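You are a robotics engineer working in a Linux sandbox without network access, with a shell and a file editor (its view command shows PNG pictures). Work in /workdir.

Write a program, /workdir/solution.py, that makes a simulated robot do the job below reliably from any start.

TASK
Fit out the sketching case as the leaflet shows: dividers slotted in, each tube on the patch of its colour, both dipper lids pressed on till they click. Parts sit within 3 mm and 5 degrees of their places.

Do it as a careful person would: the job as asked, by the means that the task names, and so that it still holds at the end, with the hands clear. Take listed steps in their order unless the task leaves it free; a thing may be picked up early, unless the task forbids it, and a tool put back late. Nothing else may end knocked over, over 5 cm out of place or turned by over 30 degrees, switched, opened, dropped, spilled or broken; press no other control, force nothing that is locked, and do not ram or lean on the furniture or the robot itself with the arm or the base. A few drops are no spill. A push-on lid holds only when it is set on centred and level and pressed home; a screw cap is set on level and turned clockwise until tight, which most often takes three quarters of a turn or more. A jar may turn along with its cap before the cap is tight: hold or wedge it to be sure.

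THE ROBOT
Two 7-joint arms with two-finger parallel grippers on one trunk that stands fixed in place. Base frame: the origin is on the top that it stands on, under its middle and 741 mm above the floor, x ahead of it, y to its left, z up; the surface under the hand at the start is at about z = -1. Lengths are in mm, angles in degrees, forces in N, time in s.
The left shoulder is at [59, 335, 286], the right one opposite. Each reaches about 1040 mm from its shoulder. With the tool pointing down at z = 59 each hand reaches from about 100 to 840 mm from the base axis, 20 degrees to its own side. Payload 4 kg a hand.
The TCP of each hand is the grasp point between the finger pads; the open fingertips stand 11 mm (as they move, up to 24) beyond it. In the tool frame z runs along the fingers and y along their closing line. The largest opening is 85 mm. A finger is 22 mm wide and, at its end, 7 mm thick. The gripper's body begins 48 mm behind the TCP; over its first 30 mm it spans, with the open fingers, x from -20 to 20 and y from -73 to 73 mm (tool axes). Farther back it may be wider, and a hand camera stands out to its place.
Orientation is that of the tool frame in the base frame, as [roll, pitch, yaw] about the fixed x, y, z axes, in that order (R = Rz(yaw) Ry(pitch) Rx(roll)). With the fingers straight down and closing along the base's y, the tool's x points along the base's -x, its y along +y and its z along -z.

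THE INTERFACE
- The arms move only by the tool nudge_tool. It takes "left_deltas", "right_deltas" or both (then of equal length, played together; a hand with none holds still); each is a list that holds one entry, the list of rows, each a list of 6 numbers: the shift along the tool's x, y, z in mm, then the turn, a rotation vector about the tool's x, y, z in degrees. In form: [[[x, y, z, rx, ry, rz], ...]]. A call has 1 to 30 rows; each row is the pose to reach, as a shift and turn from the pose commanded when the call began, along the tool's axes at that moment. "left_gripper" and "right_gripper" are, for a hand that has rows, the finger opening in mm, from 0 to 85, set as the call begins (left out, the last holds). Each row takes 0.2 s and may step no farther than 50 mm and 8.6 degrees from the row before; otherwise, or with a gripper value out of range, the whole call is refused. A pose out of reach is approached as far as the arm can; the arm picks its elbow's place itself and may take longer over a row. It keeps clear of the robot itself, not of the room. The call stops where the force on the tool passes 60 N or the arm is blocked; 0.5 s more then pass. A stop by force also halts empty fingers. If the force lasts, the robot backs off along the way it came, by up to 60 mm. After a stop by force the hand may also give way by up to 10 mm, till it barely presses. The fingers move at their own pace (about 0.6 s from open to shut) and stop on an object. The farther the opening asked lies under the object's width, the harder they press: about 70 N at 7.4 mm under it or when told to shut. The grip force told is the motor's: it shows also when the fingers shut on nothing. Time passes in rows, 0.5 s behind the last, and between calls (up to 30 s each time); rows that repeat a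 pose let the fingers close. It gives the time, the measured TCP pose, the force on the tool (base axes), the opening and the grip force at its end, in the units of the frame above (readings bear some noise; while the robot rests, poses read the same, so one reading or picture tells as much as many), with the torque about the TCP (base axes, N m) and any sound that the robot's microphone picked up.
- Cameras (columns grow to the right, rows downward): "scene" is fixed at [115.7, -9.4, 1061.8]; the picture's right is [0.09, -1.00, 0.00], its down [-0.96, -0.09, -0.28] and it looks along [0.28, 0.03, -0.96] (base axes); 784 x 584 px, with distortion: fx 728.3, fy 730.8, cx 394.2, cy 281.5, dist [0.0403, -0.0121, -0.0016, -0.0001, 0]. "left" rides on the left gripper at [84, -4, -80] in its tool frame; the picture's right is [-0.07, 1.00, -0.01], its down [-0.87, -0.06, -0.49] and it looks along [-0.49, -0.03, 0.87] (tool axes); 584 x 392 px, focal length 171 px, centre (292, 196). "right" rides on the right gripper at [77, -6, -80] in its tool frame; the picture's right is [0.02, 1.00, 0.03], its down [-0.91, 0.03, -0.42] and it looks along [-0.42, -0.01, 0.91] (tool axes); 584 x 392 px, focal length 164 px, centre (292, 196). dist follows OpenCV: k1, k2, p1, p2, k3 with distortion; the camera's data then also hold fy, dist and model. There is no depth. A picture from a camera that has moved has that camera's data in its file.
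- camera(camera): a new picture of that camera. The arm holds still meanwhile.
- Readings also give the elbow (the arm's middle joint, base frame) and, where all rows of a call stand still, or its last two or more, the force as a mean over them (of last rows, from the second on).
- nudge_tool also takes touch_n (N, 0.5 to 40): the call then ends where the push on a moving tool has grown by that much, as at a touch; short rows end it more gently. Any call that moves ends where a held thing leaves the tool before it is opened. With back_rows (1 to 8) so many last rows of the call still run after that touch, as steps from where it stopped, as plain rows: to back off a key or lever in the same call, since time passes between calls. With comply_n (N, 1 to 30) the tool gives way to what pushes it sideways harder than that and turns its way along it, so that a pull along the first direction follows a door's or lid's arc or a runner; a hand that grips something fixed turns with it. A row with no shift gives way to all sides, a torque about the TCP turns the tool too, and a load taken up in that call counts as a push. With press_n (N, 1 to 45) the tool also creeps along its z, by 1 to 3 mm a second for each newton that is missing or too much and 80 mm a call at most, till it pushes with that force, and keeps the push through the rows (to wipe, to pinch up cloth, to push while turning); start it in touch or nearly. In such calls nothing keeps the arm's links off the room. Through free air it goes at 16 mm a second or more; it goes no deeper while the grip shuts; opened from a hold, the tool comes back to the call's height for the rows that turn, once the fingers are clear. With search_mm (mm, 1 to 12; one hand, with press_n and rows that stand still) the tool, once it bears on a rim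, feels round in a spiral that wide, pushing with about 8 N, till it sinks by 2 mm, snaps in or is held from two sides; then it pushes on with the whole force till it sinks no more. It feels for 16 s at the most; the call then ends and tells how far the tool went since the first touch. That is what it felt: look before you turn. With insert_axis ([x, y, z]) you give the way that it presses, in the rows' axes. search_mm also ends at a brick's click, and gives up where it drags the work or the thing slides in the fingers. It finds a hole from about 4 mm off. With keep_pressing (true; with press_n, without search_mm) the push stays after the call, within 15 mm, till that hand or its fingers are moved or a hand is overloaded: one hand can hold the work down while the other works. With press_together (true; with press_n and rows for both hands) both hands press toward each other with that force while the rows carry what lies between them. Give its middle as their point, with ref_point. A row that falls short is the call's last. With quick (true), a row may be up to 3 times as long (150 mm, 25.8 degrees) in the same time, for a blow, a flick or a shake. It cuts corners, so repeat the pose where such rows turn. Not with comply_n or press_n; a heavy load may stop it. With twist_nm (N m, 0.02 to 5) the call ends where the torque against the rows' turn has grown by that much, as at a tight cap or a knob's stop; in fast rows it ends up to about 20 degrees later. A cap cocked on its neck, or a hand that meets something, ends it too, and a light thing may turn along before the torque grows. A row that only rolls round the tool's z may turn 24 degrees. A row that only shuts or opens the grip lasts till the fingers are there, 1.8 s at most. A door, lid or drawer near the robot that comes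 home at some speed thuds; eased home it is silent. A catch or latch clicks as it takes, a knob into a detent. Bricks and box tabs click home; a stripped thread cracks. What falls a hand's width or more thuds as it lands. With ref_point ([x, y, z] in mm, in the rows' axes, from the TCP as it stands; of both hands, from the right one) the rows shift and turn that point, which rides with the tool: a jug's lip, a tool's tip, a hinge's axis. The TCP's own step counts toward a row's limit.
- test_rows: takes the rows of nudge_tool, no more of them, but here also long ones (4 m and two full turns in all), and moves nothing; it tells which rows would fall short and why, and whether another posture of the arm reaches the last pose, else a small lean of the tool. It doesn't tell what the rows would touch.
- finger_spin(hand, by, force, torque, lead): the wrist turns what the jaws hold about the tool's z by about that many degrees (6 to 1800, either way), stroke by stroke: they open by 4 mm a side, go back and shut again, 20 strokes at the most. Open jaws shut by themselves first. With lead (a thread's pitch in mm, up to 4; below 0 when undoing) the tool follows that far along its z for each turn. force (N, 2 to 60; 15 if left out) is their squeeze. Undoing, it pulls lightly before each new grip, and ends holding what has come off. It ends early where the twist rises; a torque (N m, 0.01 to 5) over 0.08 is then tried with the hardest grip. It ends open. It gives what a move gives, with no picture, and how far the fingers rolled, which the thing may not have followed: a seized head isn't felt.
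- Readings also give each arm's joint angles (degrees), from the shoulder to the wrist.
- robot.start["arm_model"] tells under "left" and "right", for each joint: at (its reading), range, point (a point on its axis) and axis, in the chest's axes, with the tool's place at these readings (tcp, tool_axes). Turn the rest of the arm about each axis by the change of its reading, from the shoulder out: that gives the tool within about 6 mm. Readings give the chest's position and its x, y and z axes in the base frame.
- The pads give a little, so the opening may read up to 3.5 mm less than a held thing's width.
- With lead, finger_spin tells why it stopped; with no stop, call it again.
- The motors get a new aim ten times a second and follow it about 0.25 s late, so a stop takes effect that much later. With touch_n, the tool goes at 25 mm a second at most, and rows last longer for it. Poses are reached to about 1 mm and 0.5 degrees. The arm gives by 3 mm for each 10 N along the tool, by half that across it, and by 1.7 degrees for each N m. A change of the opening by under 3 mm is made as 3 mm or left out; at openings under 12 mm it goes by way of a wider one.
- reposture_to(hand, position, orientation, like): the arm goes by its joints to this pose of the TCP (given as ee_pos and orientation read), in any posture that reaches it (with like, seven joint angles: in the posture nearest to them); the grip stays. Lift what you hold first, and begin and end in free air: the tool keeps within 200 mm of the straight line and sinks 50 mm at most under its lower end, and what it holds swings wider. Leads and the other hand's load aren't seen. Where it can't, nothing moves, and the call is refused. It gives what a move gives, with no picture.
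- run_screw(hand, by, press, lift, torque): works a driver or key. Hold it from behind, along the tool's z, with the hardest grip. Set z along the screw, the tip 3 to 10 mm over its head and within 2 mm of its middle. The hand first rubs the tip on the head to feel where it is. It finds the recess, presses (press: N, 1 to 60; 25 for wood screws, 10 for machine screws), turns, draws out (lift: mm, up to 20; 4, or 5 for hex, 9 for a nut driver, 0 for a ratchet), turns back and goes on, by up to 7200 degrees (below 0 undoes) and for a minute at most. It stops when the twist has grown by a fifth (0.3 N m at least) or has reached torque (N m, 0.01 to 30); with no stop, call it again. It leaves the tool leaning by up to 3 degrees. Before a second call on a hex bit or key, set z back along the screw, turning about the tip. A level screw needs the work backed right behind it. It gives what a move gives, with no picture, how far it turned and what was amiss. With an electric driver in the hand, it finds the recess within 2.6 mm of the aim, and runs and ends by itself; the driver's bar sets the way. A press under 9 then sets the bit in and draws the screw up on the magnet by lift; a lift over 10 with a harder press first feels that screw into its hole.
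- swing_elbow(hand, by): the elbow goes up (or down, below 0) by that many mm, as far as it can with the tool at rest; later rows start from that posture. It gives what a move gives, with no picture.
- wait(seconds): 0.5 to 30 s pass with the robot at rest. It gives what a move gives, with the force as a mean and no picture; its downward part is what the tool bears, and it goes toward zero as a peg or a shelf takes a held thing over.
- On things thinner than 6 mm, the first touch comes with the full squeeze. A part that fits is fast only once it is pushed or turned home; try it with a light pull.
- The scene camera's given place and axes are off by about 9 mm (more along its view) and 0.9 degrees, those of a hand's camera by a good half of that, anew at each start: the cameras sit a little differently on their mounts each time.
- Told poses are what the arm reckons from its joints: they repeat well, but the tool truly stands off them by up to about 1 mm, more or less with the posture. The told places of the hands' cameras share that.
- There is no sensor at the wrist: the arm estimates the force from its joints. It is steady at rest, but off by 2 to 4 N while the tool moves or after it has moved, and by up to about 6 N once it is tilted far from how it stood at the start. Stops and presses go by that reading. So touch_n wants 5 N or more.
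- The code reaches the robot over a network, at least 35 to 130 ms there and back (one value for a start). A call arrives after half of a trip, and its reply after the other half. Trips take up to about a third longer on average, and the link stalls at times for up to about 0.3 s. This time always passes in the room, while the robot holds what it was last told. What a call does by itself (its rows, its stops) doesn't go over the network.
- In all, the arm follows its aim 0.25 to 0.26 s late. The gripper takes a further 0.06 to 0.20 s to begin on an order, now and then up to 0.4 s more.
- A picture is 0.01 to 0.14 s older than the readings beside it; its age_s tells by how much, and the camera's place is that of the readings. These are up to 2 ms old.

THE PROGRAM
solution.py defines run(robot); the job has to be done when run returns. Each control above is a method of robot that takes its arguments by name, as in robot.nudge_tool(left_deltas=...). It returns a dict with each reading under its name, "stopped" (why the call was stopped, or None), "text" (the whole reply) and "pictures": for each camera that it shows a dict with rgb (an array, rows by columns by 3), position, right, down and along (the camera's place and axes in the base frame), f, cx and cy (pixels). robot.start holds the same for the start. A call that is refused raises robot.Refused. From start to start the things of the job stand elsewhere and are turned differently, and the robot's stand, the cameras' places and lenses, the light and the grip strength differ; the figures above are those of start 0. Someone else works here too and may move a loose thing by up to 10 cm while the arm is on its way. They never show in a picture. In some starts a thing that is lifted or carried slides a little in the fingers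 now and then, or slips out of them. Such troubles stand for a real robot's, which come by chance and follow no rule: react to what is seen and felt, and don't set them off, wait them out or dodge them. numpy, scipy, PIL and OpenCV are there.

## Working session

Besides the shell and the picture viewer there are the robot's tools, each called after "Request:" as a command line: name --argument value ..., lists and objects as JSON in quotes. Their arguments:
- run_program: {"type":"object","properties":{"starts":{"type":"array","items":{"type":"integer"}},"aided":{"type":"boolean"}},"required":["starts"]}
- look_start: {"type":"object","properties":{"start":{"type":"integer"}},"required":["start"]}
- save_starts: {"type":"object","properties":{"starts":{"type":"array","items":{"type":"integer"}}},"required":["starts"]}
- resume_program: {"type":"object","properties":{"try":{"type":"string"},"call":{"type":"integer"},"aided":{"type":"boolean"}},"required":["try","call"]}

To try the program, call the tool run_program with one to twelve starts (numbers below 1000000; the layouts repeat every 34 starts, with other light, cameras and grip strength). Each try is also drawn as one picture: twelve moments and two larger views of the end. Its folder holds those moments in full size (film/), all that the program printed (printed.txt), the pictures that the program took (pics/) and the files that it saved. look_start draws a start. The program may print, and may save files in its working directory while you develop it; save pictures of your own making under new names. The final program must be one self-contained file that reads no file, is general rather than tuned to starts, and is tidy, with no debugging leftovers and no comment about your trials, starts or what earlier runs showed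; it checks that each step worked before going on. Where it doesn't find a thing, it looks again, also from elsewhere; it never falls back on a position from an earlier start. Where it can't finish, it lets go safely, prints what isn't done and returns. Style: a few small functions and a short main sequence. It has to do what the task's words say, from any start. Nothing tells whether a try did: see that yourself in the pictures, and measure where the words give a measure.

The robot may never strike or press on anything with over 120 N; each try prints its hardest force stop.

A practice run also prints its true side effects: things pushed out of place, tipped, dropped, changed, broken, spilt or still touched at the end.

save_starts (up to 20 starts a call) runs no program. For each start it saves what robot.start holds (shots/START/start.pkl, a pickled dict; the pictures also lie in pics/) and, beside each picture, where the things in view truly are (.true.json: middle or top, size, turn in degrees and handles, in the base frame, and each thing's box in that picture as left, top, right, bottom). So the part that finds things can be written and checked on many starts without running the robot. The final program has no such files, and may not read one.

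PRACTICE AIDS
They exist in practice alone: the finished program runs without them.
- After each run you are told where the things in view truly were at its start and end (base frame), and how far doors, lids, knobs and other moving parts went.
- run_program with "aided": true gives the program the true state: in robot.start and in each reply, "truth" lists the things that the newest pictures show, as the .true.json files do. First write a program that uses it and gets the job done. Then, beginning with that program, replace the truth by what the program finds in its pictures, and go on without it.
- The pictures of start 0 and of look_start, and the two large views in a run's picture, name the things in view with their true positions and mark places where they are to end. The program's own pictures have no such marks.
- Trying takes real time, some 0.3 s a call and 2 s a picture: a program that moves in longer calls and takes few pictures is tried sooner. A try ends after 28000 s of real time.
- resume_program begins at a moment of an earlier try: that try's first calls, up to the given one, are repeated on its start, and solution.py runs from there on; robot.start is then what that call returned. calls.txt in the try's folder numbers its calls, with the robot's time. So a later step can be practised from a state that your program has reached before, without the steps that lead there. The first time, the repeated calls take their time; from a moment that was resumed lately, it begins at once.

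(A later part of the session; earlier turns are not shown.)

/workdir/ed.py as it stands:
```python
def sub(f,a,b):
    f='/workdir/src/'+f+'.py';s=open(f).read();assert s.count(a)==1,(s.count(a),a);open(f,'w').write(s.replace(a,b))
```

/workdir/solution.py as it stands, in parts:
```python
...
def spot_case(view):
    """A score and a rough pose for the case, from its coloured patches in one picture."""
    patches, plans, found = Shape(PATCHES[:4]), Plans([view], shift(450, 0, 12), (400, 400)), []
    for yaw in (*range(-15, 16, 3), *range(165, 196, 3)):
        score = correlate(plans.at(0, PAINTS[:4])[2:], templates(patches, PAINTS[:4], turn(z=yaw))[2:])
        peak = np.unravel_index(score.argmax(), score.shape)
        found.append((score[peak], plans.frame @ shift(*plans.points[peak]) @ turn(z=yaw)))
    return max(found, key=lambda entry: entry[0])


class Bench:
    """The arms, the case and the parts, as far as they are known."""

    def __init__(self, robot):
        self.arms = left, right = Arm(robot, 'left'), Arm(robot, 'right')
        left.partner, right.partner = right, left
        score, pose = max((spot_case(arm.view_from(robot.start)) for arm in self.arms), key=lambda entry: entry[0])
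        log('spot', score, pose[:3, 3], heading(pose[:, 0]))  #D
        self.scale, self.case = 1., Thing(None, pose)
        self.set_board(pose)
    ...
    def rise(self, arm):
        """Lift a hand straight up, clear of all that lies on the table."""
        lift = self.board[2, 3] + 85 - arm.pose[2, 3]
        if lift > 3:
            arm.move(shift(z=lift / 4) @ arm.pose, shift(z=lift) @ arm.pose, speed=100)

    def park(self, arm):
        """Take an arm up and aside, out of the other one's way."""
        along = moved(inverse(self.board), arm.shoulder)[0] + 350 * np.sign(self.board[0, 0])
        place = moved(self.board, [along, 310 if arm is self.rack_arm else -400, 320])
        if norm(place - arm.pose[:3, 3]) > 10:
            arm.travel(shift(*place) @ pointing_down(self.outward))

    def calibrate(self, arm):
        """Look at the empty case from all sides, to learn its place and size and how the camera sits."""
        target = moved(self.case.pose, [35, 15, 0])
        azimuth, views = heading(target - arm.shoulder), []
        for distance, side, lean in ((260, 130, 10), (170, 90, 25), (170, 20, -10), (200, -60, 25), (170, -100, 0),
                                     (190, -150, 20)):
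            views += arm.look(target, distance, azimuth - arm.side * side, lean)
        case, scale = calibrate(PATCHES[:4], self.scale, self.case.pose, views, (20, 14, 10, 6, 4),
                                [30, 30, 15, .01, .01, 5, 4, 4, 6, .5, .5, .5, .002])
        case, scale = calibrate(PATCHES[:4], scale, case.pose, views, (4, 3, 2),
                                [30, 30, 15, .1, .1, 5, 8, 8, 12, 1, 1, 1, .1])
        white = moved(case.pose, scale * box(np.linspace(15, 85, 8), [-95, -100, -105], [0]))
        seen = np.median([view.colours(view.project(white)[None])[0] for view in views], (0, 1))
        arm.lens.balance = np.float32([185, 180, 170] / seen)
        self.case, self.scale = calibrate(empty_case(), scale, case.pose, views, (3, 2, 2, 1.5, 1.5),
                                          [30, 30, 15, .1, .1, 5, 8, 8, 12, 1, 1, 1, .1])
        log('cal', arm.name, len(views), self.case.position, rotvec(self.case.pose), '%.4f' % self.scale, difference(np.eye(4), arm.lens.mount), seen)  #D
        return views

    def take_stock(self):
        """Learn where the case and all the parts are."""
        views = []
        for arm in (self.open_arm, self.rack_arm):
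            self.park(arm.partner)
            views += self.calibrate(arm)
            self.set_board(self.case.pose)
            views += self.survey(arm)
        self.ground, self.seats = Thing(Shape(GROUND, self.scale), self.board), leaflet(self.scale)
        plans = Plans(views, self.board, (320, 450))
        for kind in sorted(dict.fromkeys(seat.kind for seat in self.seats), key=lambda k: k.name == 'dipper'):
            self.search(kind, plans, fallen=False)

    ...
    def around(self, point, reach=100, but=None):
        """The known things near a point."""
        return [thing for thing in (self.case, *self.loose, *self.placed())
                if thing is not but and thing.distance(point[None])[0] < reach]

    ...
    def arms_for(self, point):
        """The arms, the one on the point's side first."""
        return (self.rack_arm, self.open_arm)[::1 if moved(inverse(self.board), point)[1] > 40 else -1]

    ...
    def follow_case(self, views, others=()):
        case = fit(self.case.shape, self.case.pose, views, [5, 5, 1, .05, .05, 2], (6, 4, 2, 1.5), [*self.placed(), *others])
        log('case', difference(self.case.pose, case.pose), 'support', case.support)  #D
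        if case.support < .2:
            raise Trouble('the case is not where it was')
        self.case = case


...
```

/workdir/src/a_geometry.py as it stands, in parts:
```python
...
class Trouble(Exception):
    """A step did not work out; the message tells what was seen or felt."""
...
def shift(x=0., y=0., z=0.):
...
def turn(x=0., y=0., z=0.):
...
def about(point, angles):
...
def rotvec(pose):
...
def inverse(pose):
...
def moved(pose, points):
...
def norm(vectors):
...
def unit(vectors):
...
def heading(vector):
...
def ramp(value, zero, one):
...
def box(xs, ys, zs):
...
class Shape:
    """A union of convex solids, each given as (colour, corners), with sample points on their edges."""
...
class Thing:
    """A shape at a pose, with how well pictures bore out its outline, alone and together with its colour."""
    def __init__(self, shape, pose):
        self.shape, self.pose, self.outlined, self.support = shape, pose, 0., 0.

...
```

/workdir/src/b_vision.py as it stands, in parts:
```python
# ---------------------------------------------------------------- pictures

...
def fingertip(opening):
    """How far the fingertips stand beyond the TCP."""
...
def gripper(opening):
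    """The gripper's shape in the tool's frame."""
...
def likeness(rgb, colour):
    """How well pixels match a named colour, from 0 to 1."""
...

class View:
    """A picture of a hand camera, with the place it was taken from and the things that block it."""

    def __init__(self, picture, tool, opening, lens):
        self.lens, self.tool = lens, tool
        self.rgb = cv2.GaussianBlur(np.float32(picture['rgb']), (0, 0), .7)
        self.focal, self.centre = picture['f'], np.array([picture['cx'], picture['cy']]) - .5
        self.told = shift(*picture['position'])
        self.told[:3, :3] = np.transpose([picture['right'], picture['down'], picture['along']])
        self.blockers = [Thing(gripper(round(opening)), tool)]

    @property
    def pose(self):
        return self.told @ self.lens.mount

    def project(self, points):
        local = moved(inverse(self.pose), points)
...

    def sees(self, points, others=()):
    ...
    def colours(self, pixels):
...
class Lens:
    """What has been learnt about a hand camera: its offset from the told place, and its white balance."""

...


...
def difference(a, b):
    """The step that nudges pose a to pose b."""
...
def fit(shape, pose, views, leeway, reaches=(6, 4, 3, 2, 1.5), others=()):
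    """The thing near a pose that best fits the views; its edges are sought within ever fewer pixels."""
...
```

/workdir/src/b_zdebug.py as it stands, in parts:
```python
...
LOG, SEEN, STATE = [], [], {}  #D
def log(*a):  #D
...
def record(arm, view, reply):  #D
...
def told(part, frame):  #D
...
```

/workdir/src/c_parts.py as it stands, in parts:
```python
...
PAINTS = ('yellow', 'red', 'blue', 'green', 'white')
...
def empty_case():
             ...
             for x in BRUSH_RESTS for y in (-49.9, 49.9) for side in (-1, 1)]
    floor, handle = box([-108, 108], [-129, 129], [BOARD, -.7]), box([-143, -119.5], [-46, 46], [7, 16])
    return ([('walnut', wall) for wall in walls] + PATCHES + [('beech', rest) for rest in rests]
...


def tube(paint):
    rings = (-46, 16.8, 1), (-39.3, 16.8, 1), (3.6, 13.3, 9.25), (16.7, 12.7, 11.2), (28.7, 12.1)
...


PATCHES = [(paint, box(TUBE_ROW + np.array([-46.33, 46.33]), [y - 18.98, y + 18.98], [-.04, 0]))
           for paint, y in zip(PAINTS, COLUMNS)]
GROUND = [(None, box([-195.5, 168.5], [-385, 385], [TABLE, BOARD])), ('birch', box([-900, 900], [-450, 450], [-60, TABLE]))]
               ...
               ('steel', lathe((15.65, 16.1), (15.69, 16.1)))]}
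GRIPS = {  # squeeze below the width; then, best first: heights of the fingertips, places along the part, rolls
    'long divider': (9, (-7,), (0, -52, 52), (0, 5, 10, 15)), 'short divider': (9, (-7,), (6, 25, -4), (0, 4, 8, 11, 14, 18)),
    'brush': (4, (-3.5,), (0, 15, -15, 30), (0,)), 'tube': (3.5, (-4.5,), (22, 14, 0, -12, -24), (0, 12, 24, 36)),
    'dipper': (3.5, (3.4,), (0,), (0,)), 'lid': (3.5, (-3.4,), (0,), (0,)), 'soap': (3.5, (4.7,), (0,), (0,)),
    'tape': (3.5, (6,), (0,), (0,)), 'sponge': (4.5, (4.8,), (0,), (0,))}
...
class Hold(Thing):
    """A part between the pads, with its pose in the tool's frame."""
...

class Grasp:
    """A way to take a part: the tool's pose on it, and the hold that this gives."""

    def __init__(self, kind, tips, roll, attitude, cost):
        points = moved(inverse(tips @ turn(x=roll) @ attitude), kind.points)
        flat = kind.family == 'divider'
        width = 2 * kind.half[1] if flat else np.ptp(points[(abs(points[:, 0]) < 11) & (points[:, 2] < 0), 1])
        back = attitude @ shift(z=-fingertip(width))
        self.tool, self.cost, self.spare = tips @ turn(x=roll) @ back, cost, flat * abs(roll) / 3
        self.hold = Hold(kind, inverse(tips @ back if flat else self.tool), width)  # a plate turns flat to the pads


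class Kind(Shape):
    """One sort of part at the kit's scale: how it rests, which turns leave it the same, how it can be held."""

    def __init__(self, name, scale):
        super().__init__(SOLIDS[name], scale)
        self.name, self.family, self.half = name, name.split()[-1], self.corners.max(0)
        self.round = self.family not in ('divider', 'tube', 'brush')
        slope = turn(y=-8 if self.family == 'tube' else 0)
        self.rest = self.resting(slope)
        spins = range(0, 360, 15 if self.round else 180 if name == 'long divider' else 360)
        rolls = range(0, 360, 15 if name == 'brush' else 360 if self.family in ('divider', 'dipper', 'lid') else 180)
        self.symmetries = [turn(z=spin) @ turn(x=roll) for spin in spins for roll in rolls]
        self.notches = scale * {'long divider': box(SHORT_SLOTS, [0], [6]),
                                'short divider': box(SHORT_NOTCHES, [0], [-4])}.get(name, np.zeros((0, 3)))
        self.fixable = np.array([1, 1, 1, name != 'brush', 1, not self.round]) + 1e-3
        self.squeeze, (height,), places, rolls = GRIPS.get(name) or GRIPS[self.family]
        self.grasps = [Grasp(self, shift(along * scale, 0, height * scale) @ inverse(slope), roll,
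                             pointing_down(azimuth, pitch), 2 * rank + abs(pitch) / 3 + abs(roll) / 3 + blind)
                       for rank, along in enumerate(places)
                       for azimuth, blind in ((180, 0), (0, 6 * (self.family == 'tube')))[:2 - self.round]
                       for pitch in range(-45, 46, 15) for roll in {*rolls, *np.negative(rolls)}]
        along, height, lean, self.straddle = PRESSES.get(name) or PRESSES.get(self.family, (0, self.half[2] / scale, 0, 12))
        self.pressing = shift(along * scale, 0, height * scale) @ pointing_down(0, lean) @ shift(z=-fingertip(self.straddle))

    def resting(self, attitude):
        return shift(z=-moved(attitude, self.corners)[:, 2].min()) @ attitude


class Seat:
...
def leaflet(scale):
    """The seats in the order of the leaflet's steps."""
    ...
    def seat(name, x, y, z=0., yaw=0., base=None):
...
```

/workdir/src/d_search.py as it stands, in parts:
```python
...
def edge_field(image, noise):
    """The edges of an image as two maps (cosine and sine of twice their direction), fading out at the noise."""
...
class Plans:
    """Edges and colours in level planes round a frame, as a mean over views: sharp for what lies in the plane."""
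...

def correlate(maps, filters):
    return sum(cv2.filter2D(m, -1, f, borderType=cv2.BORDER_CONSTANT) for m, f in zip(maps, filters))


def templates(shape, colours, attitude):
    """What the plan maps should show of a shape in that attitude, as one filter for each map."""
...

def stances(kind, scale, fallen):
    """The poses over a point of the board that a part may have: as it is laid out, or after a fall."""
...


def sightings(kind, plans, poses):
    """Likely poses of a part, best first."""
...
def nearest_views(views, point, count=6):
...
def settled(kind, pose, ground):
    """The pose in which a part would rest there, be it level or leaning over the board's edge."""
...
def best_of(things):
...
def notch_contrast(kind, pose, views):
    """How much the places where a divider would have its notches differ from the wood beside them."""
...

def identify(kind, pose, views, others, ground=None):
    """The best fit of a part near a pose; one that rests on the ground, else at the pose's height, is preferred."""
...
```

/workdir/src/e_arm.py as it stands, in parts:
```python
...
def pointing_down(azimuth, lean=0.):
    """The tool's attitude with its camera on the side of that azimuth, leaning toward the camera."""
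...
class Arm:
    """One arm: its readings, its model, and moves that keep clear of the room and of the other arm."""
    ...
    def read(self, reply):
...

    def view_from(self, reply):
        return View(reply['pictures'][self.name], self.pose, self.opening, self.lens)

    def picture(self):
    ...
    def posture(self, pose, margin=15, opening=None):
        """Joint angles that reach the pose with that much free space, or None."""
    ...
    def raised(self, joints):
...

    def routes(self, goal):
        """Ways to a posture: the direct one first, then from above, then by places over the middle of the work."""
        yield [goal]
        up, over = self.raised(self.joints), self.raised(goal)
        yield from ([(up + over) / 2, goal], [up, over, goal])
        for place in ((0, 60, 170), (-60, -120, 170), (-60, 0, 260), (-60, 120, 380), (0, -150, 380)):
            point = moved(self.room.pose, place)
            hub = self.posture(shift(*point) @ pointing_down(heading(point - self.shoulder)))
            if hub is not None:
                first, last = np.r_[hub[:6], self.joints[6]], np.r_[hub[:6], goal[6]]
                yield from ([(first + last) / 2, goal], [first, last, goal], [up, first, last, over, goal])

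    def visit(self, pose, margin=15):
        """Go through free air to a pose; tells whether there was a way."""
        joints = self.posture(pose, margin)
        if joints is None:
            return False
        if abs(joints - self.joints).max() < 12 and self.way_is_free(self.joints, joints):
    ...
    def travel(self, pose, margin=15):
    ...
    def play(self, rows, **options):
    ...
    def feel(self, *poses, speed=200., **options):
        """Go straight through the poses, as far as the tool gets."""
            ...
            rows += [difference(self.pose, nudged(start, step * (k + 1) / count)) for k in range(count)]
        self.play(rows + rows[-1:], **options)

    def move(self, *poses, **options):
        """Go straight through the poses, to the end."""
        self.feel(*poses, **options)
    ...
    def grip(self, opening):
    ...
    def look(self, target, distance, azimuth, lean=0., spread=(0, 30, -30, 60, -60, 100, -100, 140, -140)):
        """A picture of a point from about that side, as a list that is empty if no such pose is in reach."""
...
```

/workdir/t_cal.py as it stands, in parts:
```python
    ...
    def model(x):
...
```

View /workdir/v/s.png

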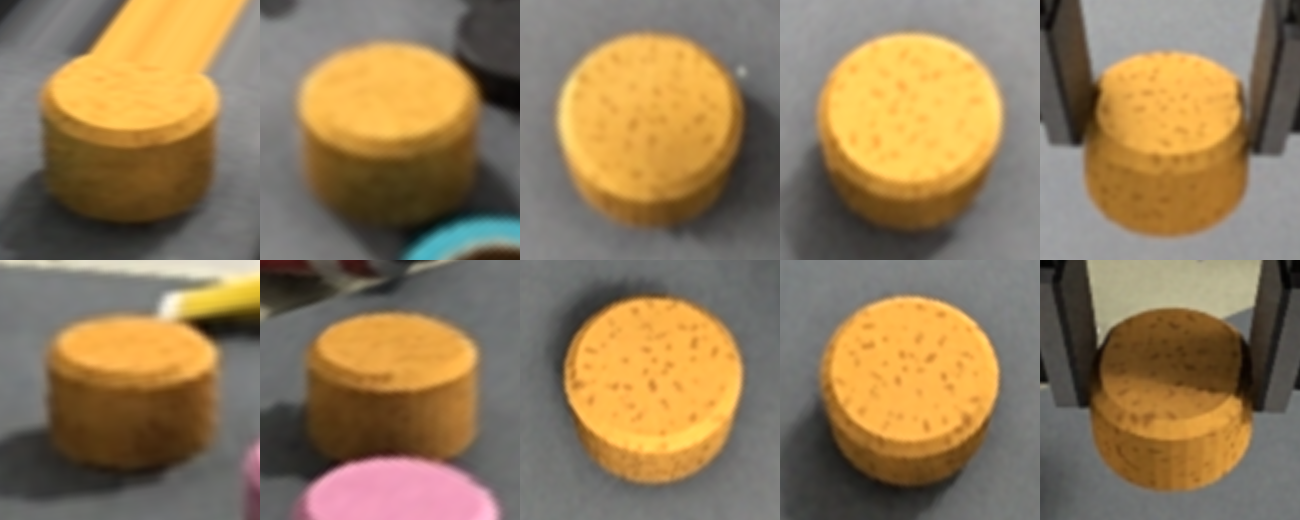

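```bash
cd /workdir && cp -r src src_018 && cat > /tmp/e.py <<'E'
import sys;sys.path.insert(0,'/workdir')
from ed import sub
def cut(f,a,b,new):
    f='/workdir/src/'+f+'.py';s=open(f).read();assert s.count(a)==1,a;i=s.index(a);j=s.index(b,i) if b else len(s);open(f,'w').write(s[:i]+new+s[j:])
open('/workdir/ed.py','a').write('''def cut(f,a,b,new):
    f='/workdir/src/'+f+'.py';s=open(f).read();assert s.count(a)==1,(s.count(a),a);i=s.index(a);j=s.index(b,i) if b else len(s);open(f,'w').write(s[:i]+new+s[j:])
''')
# ---- vision
cut('b_vision','class View:','    @property','''class View:
    """A picture, with the place it was taken from and the things that block it."""

    def __init__(self, picture, lens, *blockers):
        self.lens, self.blockers = lens, blockers
        self.focal, self.centre = picture['f'], np.array([picture['cx'], picture['cy']]) - .5
        self.rgb = cv2.GaussianBlur(np.float32(picture['rgb']), (0, 0), .7)
        if 'dist' in picture:
            true, ideal = (np.c_[np.diag([self.focal, fy, 0])[:, :2], [*self.centre, 1]] for fy in (picture['fy'], self.focal))
            self.rgb = cv2.undistort(self.rgb, true, np.array(picture['dist']), None, ideal)
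        self.told = shift(*picture['position'])
        self.told[:3, :3] = np.transpose([picture['right'], picture['down'], picture['along']])

''')
sub('b_vision','learnt about a hand camera','learnt about a camera')
sub('e_arm',"View(reply['pictures'][self.name], self.pose, self.opening, self.lens)","View(reply['pictures'][self.name], self.lens, self.hand())")
sub('e_arm',"    def view_from(",'''    def hand(self):
        return Thing(gripper(round(self.opening)), self.pose)

    def view_from(''')
sub('a_geometry',"self.shape, self.pose, self.outlined, self.support = shape, pose, 0., 0.","self.shape, self.pose, self.outlined, self.support, self.fallen = shape, pose, 0., 0., False")
# ---- parts
sub('c_parts',"[-129, 129], [BOARD, -.7])","[-129, 129], [TABLE, -.7])")
sub('c_parts',"def tube(paint):",'''def stands():
    """The cheeks between which the dividers and the brushes are laid out."""
    rows = zip((172.3, 208.8, 249.3, 288.6, 328, 367.6), (104, 104, 55, 55, 55, 55))
    cheeks = [box([-10, 10], [side * 2.8, side * 9.5], [BOARD, 12]) + [29.4 + end * reach, y, 0]
              for y, reach in rows for end in (-1, 1) for side in (-1, 1)]
    cheeks += [box([side * 7, side * 12], [-4, 4], [BOARD, 12]) + [x, y, 0]
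               for x in (-170, -120.5) for y in (263, 345) for side in (-1, 1)]
    return [('beech', cheek) for cheek in cheeks]


def tube(paint):''')
cut('c_parts','GRIPS = {','PRESSES','''GRIPS = {  # squeeze below the width, height of the fingertips, places along the part (best first), rolls
    'long divider': (9, -7, (0, -52, 52), (0, 5, 10, 15)), 'short divider': (9, -7, (6, 25, -4), (0, 4, 8, 11, 14, 18)),
    'brush': (4, -3.5, (0, 15, -15, 30), (0,)), 'tube': (3.5, -4.5, (22, 14, 0, -12, -24), (0, 12, 24, 36)),
    'dipper': (3.5, 3.4, (0,), (0,)), 'lid': (3.5, -3.4, (0,), (0,)), 'soap': (3.5, 4.7, (0,), (0,)),
    'tape': (3.5, 6, (0,), (0,)), 'sponge': (4.5, 2, (0,), (0,))}
''')
cut('c_parts','class Grasp:','class Kind','''class Grasp:
    """A way to take a part: the tool's pose on it, and the hold that this gives.

    The fingers may come at a plate askew; it then turns flat to the pads.
    """

    def __init__(self, kind, tips, cost, askew=0):
        points = moved(inverse(tips), kind.points)
        width = np.ptp(points[(abs(points[:, 0]) < 11) & (points[:, 2] < 0), 1])
        tool = tips @ shift(z=-fingertip(width))
        self.tool, self.hold = about(tips[:3, 3], [askew, 0, 0]) @ tool, Hold(kind, inverse(tool), width)
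        self.cost, self.spare = cost, abs(askew) / 3


def usual_grasps(kind, scale, slope, height, places, rolls):
    """Ways to take a part from above as it rests."""
    sides = ((180, 0), (0, 6 * (kind.family == 'tube')))[:2 - kind.round]
    for (rank, along), (azimuth, blind), pitch, roll in itertools.product(
            enumerate(places), sides, range(-45, 46, 15), {*rolls, *np.negative(rolls)}):
        askew = roll * (kind.family == 'divider')
        tips = shift(along * scale, 0, height * scale) @ inverse(slope) @ turn(x=roll - askew) @ pointing_down(azimuth, pitch)
        yield Grasp(kind, tips, 2 * rank + abs(pitch) / 3 + abs(roll) / 3 + blind, askew)


def odd_grasps(kind, scale):
    """Ways to take a part that lies awkwardly, from (place along it, roll, pitch, depth beyond its middle)."""
    leans = range(-30, 31, 15)
    if kind.round:
        ways = [(0, 0, pitch, 3.4) for pitch in range(60, 301, 15)] + [(0, roll, 0, -9) for roll in (90, 270)]
    elif kind.family == 'divider':
        places = np.arange(38, kind.half[0] / scale - 8, 18)
        ways = itertools.product([*places, *-places], range(0, 360, 90), leans, (1.6, 6))
    elif kind.family == 'tube':
        ways = itertools.product((22, 44.5), range(0, 180, 30), leans, (3.5,))
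    else:
        ways = itertools.product((-55, -35, 45), (0,), leans, (3.5,))
    for (along, roll, pitch, depth), azimuth in itertools.product(ways, (180, 0)[:2 - kind.round]):
        tips = shift(along * scale) @ turn(x=roll) @ pointing_down(azimuth, pitch) @ shift(z=depth * scale)
        yield Grasp(kind, tips, 16 + abs(along) / 10 + abs(pitch) / 6 * (not kind.round) - depth / 2)


''')
cut('c_parts','        self.squeeze, (height,)','        along, height, lean','''        self.squeeze, *grips = GRIPS.get(name) or GRIPS[self.family]
        self.usual_grasps = list(usual_grasps(self, scale, slope, *grips))
        self.grasps = self.usual_grasps + list(odd_grasps(self, scale))
''')
# ---- search
sub('d_search','def correlate(','''class Changes(Plans):
    """The same maps for what has come to show between two views from one place."""

    def amount(self, points):
        before, after = (view.colours(view.project(points)) for view in self.views)
        return ramp(norm(after - before), 8, 24)

    def at(self, height, colours):
        key = round(height), *colours
        if key not in self.made:
            points = moved(self.frame @ shift(z=height), self.points)
            before, after = (view.colours(view.project(points)) for view in self.views)
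            coloured = [self.amount(points) * (.5 + .5 * likeness(after, colour)) for colour in colours]
            self.made[key] = np.float32(edge_field(after - before, 12) + coloured)
        return self.made[key]


def correlate(''')
cut('d_search','def stances(','def sightings','''def stances(kind, scale):
    """The poses over a point of the board in which a part may be laid out."""
    if kind.family in ('divider', 'brush'):
        yaws, height = ((0,), 13) if kind.family == 'divider' else ((-90, 90), 8)
        return [shift(z=height * scale) @ turn(z=yaw + skew) for yaw in yaws for skew in np.arange(-12, 12.1, 1.5)]
    return [shift(z=level * scale) @ turn(z=yaw) @ kind.rest
            for level in (TABLE, BOARD) for yaw in range(0, 360, 360 if kind.round else 15)]


def fallen_stances(kind):
    rolls = (0, 90) if kind.family == 'divider' else (0,)
    yaws = np.arange(0, 360 / len(rolls), 360 if kind.round else 350 / kind.half[0])
    return [shift(z=15) @ turn(z=yaw) @ turn(x=roll) for yaw in yaws for roll in rolls]


''')
cut('d_search','def identify(',None,'''def fit_freely(kind, pose, views, reaches, others=()):
    """A fit that may lean and rise; it loses its support as far as it would reach into other things."""
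    part = fit(kind, pose, views, kind.fixable * [8, 8, 6, 12, 12, 10], reaches, others)
    points = moved(part.pose, kind.points)
    part.support *= ramp(min([thing.distance(points).min() for thing in others], default=0), -7, -2)
    return part


def identify(kind, pose, views, others, ground=None):
    """The best fit of a part near a pose; one that rests on the ground, else at the pose's height, is preferred."""
    def resting_near(start):
        start = settled(kind, start, ground) if ground else start
        return fit(kind, start, views, kind.fixable * [8, 8, .7, .5, .5, 10], (4, 3, 2, 1.5), others)
    pivot = moved(pose, [0, 0, kind.half[2] * kind.round])
    steps = [(0, 0, 0), *box([-3.5, 3.5], [-3.5, 3.5], [0])]
    leans = [(0, 0, 0)] + [side * pose[:3, k] * min(20, 900 / kind.half[1 - k]) for k in (0, 1) for side in (-1, 1)]
    resting = resting_near(best_of(resting_near(shift(*step) @ pose) for step in steps).pose)
    leaning = [fit_freely(kind, about(pivot, lean) @ pose, views, (7, 5, 3, 2), others) for lean in leans]
    free = fit_freely(kind, best_of([resting] + leaning).pose, views, (3, 2, 2, 1.5), others)
    STATE['both'] = np.array([resting.support, free.support])  #D
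    part = resting if resting.support > (1.05 if kind.half[0] > 60 else .9 if ground else .75) * free.support else free
    if kind.family == 'divider' and ground:
        ways = [part.pose @ turn(*half_turn) for half_turn in 180 * np.eye(4)[:, :3]]
        STATE['notch'] = np.array([notch_contrast(kind, way, views) for way in ways]).round()  #D
        part = fit_freely(kind, max(ways, key=lambda way: notch_contrast(kind, way, views)), views, (3, 2, 1.5), others)
    return part


def tumbled(kind, pose, eye, views, others):
    """The likeliest poses of a part that lies anyhow, at any height on the line of sight from an eye to a pose."""
    parts = []
    for *jitter, rise, spin, pitch, roll in np.random.default_rng(0).uniform(-1, 1, (500, 7)):
        place = pose[:3, 3] + 4 * np.array(jitter) + 30 * rise * unit(eye - pose[:3, 3])
        yaw = heading(pose[:, 0]) + 180 * (spin if kind.round else spin > 0)
        attitude = turn(z=yaw) @ turn(y=pitch * abs(pitch) * 1800 / kind.half[0] * (not kind.round)) @ turn(x=180 * roll)
        parts.append(Thing(kind, shift(*place) @ attitude))
    for reaches, blockers, keep in (((8, 5), (), 50), ((6, 4, 3, 2), others, 3)):
        parts = [fit_freely(kind, part.pose, views, reaches, blockers) for part in parts]
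        parts = sorted(parts, key=lambda part: -part.support)[:keep]
    return [part.pose for part in parts]


''')
# ---- arm
cut('e_arm','    def routes(','    def visit(','''    def routes(self, goal):
        """Ways to a posture: the direct one, from above, by places over the middle of the work, by random detours."""
        yield [goal]
        up, over = self.raised(self.joints), self.raised(goal)
        yield from ([(up + over) / 2, goal], [up, over, goal])
        for place in ((0, 60, 170), (-60, -120, 170), (-60, 0, 260), (-60, 120, 380), (0, -150, 380)):
            point = moved(self.room.pose, place)
            hub = self.posture(shift(*point) @ pointing_down(heading(point - self.shoulder)))
            if hub is not None:
                first, last = np.r_[hub[:6], self.joints[6]], np.r_[hub[:6], goal[6]]
                yield from ([(first + last) / 2, goal], [first, last, goal], [up, first, last, over, goal])
        chance, (low, high) = np.random.default_rng(0), self.model['range'].T
        for spread in np.linspace(3, 25, 80):
            stop = self.joints + chance.uniform(0, 1, 7) * (goal - self.joints) + chance.normal(0, spread, 7)
            yield [np.clip(stop, low + 8, high - 8), goal]

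''')
sub('e_arm',"""        self.play(rows + rows[-1:], **options)
""","""        self.play(rows + rows[-1:], **options)
        if not self.held and 'left the tool' in (self.stopped or ''):  # the fingers had only borne on something
            self.feel(poses[-1], speed=speed, **options)
""")
E
python3 /tmp/e.py && cat > src/f_bench.py <<'E'
# ---------------------------------------------------------------- the bench

ROOM = Shape([  # what the arms keep out of, round the middle of the board: wall, leaflet, cabinet
    (None, box([-2000, 2000], [432, 900], [-900, 2000])),
    (None, np.r_[box([195, 440], [-265, 265], [TABLE]), box([328, 410], [-265, 265], [262])]),
    (None, box([120, 900], [-1200, -475], [-900, 170]))])
CLUTTER = Shape([(None, box([-900, 900], [-900, 900], [-100, 42]))])
OPEN_VIEWS = [(160, -60, 90), (190, -200, 90), (190, -330, 90), (60, -330, 90), (60, -200, 90), (-70, -200, 90),
              (-70, -330, 90), (-190, -310, 90), (-200, -180, 90), (-190, -50, 90)]  # x, y, the camera's side
RACK_VIEWS = [(-190, 50, 90), (160, 70, 90), (30, 210, 90), (70, 200, -90), (30, 310, -90), (-130, 280, -90), (-110, 170, -90)]
SEEN_WELL = .3


def spot_case(view):
    """A score and a rough pose for the case, from its coloured patches in one picture."""
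    patches, plans, found = Shape(PATCHES[:4]), Plans([view], shift(450, 0, 12), (400, 400)), []
    for yaw in (*range(-15, 16, 3), *range(165, 196, 3)):
        score = correlate(plans.at(0, PAINTS[:4])[2:], templates(patches, PAINTS[:4], turn(z=yaw))[2:])
        peak = np.unravel_index(score.argmax(), score.shape)
        found.append((score[peak], plans.frame @ shift(*plans.points[peak]) @ turn(z=yaw)))
    return max(found, key=lambda entry: entry[0])


def balance_colours(views, case, scale):
    """Set a camera's white balance by the white patch."""
    white = moved(case.pose, scale * box(np.linspace(15, 85, 8), [-95, -100, -105], [0]))
    seen = np.median([view.colours(view.project(white)[None])[0] for view in views], (0, 1))
    views[0].lens.balance *= np.float32([185, 180, 170] / seen)


class Bench:
    """The arms, the case and the parts, as far as they are known."""

    def __init__(self, robot):
        self.robot, self.scene_lens, self.overviews = robot, Lens(), []
        self.arms = left, right = Arm(robot, 'left'), Arm(robot, 'right')
        left.partner, right.partner = right, left
        score, pose = max((spot_case(arm.view_from(robot.start)) for arm in self.arms), key=lambda entry: entry[0])
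        log('spot', score, pose[:3, 3], heading(pose[:, 0]))  #D
        self.scale, self.case = 1., Thing(None, pose)
        self.set_board(pose)
        self.rack_arm, self.open_arm = (left, right) if pose[0, 0] > 0 else (right, left)
        self.seats, self.loose, self.lost, self.failed_grasps = [], [], {}, []

    def set_board(self, pose):
        self.board = shift(*pose[:3, 3]) @ turn(z=heading(pose[:, 0]))
        self.ground, self.stands = (Thing(Shape(solids, self.scale), self.board) for solids in (GROUND, stands()))
        for arm in self.arms:
            arm.room, arm.clutter = Thing(ROOM, self.board), Thing(CLUTTER, self.board)

    def rise(self, arm):
        """Lift a hand straight up, clear of all that lies on the table."""
        lift = self.board[2, 3] + 85 - arm.pose[2, 3]
        if lift > 3:
            arm.move(shift(z=lift / 4) @ arm.pose, shift(z=lift) @ arm.pose, speed=100)

    def park(self, arm):
        """Take an arm up and aside, out of the other one's way."""
        ahead = np.sign(self.board[0, 0])
        along = moved(inverse(self.board), arm.shoulder)[0] + 330 * ahead
        place = moved(self.board, [along, 335 if arm is self.rack_arm else -540, 380])
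        if norm(place - arm.pose[:3, 3]) > 10:
            arm.travel(shift(*place) @ pointing_down(heading(ahead * self.board[:, 0])))

    def calibrate(self, arm):
        """Look at the empty case from all sides, to learn its place and size and how the camera sits."""
        target = moved(self.case.pose, [35, 15, 0])
        azimuth, views = heading(target - arm.shoulder), []
        for distance, side, lean in ((260, 130, 10), (170, 90, 25), (170, 20, -10), (200, -60, 25), (170, -100, 0),
                                     (190, -150, 20)):
            views += arm.look(target, distance, azimuth - arm.side * side, lean)
        case, scale = calibrate(PATCHES[:4], self.scale, self.case.pose, views, (20, 14, 10, 6, 4),
                                [30, 30, 15, .01, .01, 5, 4, 4, 6, .5, .5, .5, .002])
        case, scale = calibrate(PATCHES[:4], scale, case.pose, views, (4, 3, 2),
                                [30, 30, 15, .1, .1, 5, 8, 8, 12, 1, 1, 1, .1])
        balance_colours(views, case, scale)
        self.case, self.scale = calibrate(empty_case(), scale, case.pose, views, (3, 2, 2, 1.5, 1.5),
                                          [30, 30, 15, .1, .1, 5, 8, 8, 12, 1, 1, 1, .1])
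        log('cal', arm.name, len(views), self.case.position, rotvec(self.case.pose), '%.4f' % self.scale, difference(np.eye(4), arm.lens.mount), arm.lens.balance)  #D
        return views

    def calibrate_scene(self, view):
        leeway = [.001] * 6 + [8, 8, 12, 1, 1, 1, 1e-5]
        view.lens.mount = inverse(view.told) @ shift(*(self.case.pose - spot_case(view)[1])[:3, 3]) @ view.told
        calibrate(PATCHES[:4], self.scale, self.case.pose, [view], (6, 4, 3), leeway)
        balance_colours([view], self.case, self.scale)
        calibrate(empty_case(), self.scale, self.case.pose, [view], (3, 2, 1.5), leeway)

    def overview(self):
        """Keep a picture of the whole table, to tell later where a part has gone."""
        for arm in sorted(self.arms, key=lambda arm: arm.pose[2, 3]):
            self.park(arm)
        self.overviews.append(View(self.robot.camera(camera='scene')['pictures']['scene'], self.scene_lens))
        record(None, self.overviews[-1], {})  #D

    def take_stock(self):
        """Learn where the case and all the parts are."""
        self.overview()
        views = []
        for arm in (self.open_arm, self.rack_arm):
            self.park(arm.partner)
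            views += self.calibrate(arm)
            self.set_board(self.case.pose)
            views += self.survey(arm)
        self.calibrate_scene(self.overviews[-1])
        self.seats, plans = leaflet(self.scale), Plans(views, self.board, (320, 450))
        for kind in sorted(dict.fromkeys(seat.kind for seat in self.seats), key=lambda k: k.name == 'dipper'):
            self.search(kind, plans)

    def survey(self, arm, turned=0):
        self.park(arm.partner)
        return [view for x, y, azimuth in (RACK_VIEWS if arm is self.rack_arm else OPEN_VIEWS)
                for view in arm.look(moved(self.board, [x, y, 0]), 195, heading(self.board[:, 0]) + azimuth + turned)]

    def placed(self):
        return [Thing(seat.kind, self.case.pose @ seat.found) for seat in self.seats if seat.found is not None]

    def around(self, point, reach=100, but=None):
        """The known things near a point."""
        return [thing for thing in (self.case, self.stands, *self.loose, *self.placed())
                if thing is not but and thing.distance(point[None])[0] < reach]

    def over_case(self, point):
        return (abs(moved(inverse(self.case.pose), point)[:2]) < self.case.shape.corners.max(0)[:2]).all()

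    def arms_for(self, point):
        """The arms, the one on the point's side first."""
        return (self.rack_arm, self.open_arm)[::1 if moved(inverse(self.board), point)[1] > 40 else -1]

    def missing(self, kind):
        return (sum(seat.kind is kind and seat.found is None for seat in self.seats)
                - sum(part.shape is kind for part in self.loose))

    def lose(self, part):
        """Count no more on where a loose part lay."""
        self.loose.remove(part)
        self.lost[part.shape] = part

    def search(self, kind, plans):
        """Add the missing parts of a kind that lie about in the plans to the known ones."""
        def vacant(pose):
            return not self.over_case(pose[:3, 3]) and not self.around(pose[:3, 3], 6)
        poses, found = itertools.islice(sightings(kind, plans, stances(kind, self.scale)), 40), []
        for pose in itertools.islice(filter(vacant, poses), self.missing(kind) + 2):
            views = nearest_views(plans.views, pose[:3, 3])
            if len(views) > 1:
                found.append(identify(kind, pose, views, self.around(pose[:3, 3]), self.ground))
        for part in sorted(found, key=lambda thing: -thing.support):
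            if part.support > SEEN_WELL and self.missing(kind) and vacant(part.pose):
                self.loose.append(part)
            log('found' if part in self.loose else '  not', told(part, self.board))  #D

    def likely_places(self, old):
        """Where the table changed while a part left its old place, and that place itself."""
        points = moved(old.pose, .8 * old.shape.points)[None]
        steps = [Changes(pair, self.board, (380, 450)) for pair in zip(self.overviews, self.overviews[1:])]
        step = next((step for step in steps[::-1] if step.amount(points).mean() > .4), steps[-1])
        log('changes', np.array([step.amount(points).mean() for step in steps[-6:]]), steps.index(step) - len(steps))  #D
        poses = itertools.islice(sightings(old.shape, step, fallen_stances(old.shape)), 3)
        return [*sorted(poses, key=lambda pose: norm((pose - old.pose)[:2, 3]) < 10), old.pose]

    def examine(self, kind, pose):
        """Look at a place from all round, for a part that may lie there anyhow."""
        point, views = pose[:3, 3], []
        for arm in self.arms_for(point):
            if len(views) < 3:
                self.park(arm.partner)
                arm.grip(85)
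                views = [view for spot in box([-55, 55], [-60, 60], [0])[[0, 1, 3, 2]]
                         for view in arm.look(point + spot, 180, heading(point - arm.shoulder) - 60 * arm.side)]
        if not views:
            return Thing(kind, pose)
        others = self.around(point, 100 + kind.half[0])
        part = best_of(identify(kind, start, views, others, self.ground)
                       for start in tumbled(kind, pose, self.overviews[-1].pose[:3, 3], views, others))
        log('examined', moved(inverse(self.board), point), [v.number for v in views], told(part, self.board), true_miss(part))  #D
        return part

    def look_for(self, kind):
        """Find a missing part: where the table has changed, then all over it from new sides."""
        if kind in self.lost:
            part = Thing(kind, None)
            for pose in self.likely_places(self.lost[kind]):
                if part.support < .55:
                    part = best_of([part, self.examine(kind, pose)])
            if part.support > SEEN_WELL:
                part.fallen = True
                self.loose.append(part)
        if self.missing(kind):
            turned = 50 * len(self.overviews) % 150 - 50
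            self.search(kind, Plans(sum((self.survey(arm, turned) for arm in self.arms), []), self.board, (350, 450)))

    def fit_case(self, views, others=()):
        return fit(self.case.shape, self.case.pose, views, [5, 5, 1, .05, .05, 2], (6, 4, 2, 1.5), [*self.placed(), *others])

    def follow_case(self, views, others=()):
        case = self.fit_case(views, others)
        log('case', difference(self.case.pose, case.pose), 'support', case.support)  #D
        if case.support < .2:
            raise Trouble('the case is not where it was')
        self.case = case


E
grep -h '^case' runs/018*/log.txt | awk '{print $NF}' | sort -n | head -5 | xargs
```

```text
0.33 0.34 0.35 0.35 0.36
```

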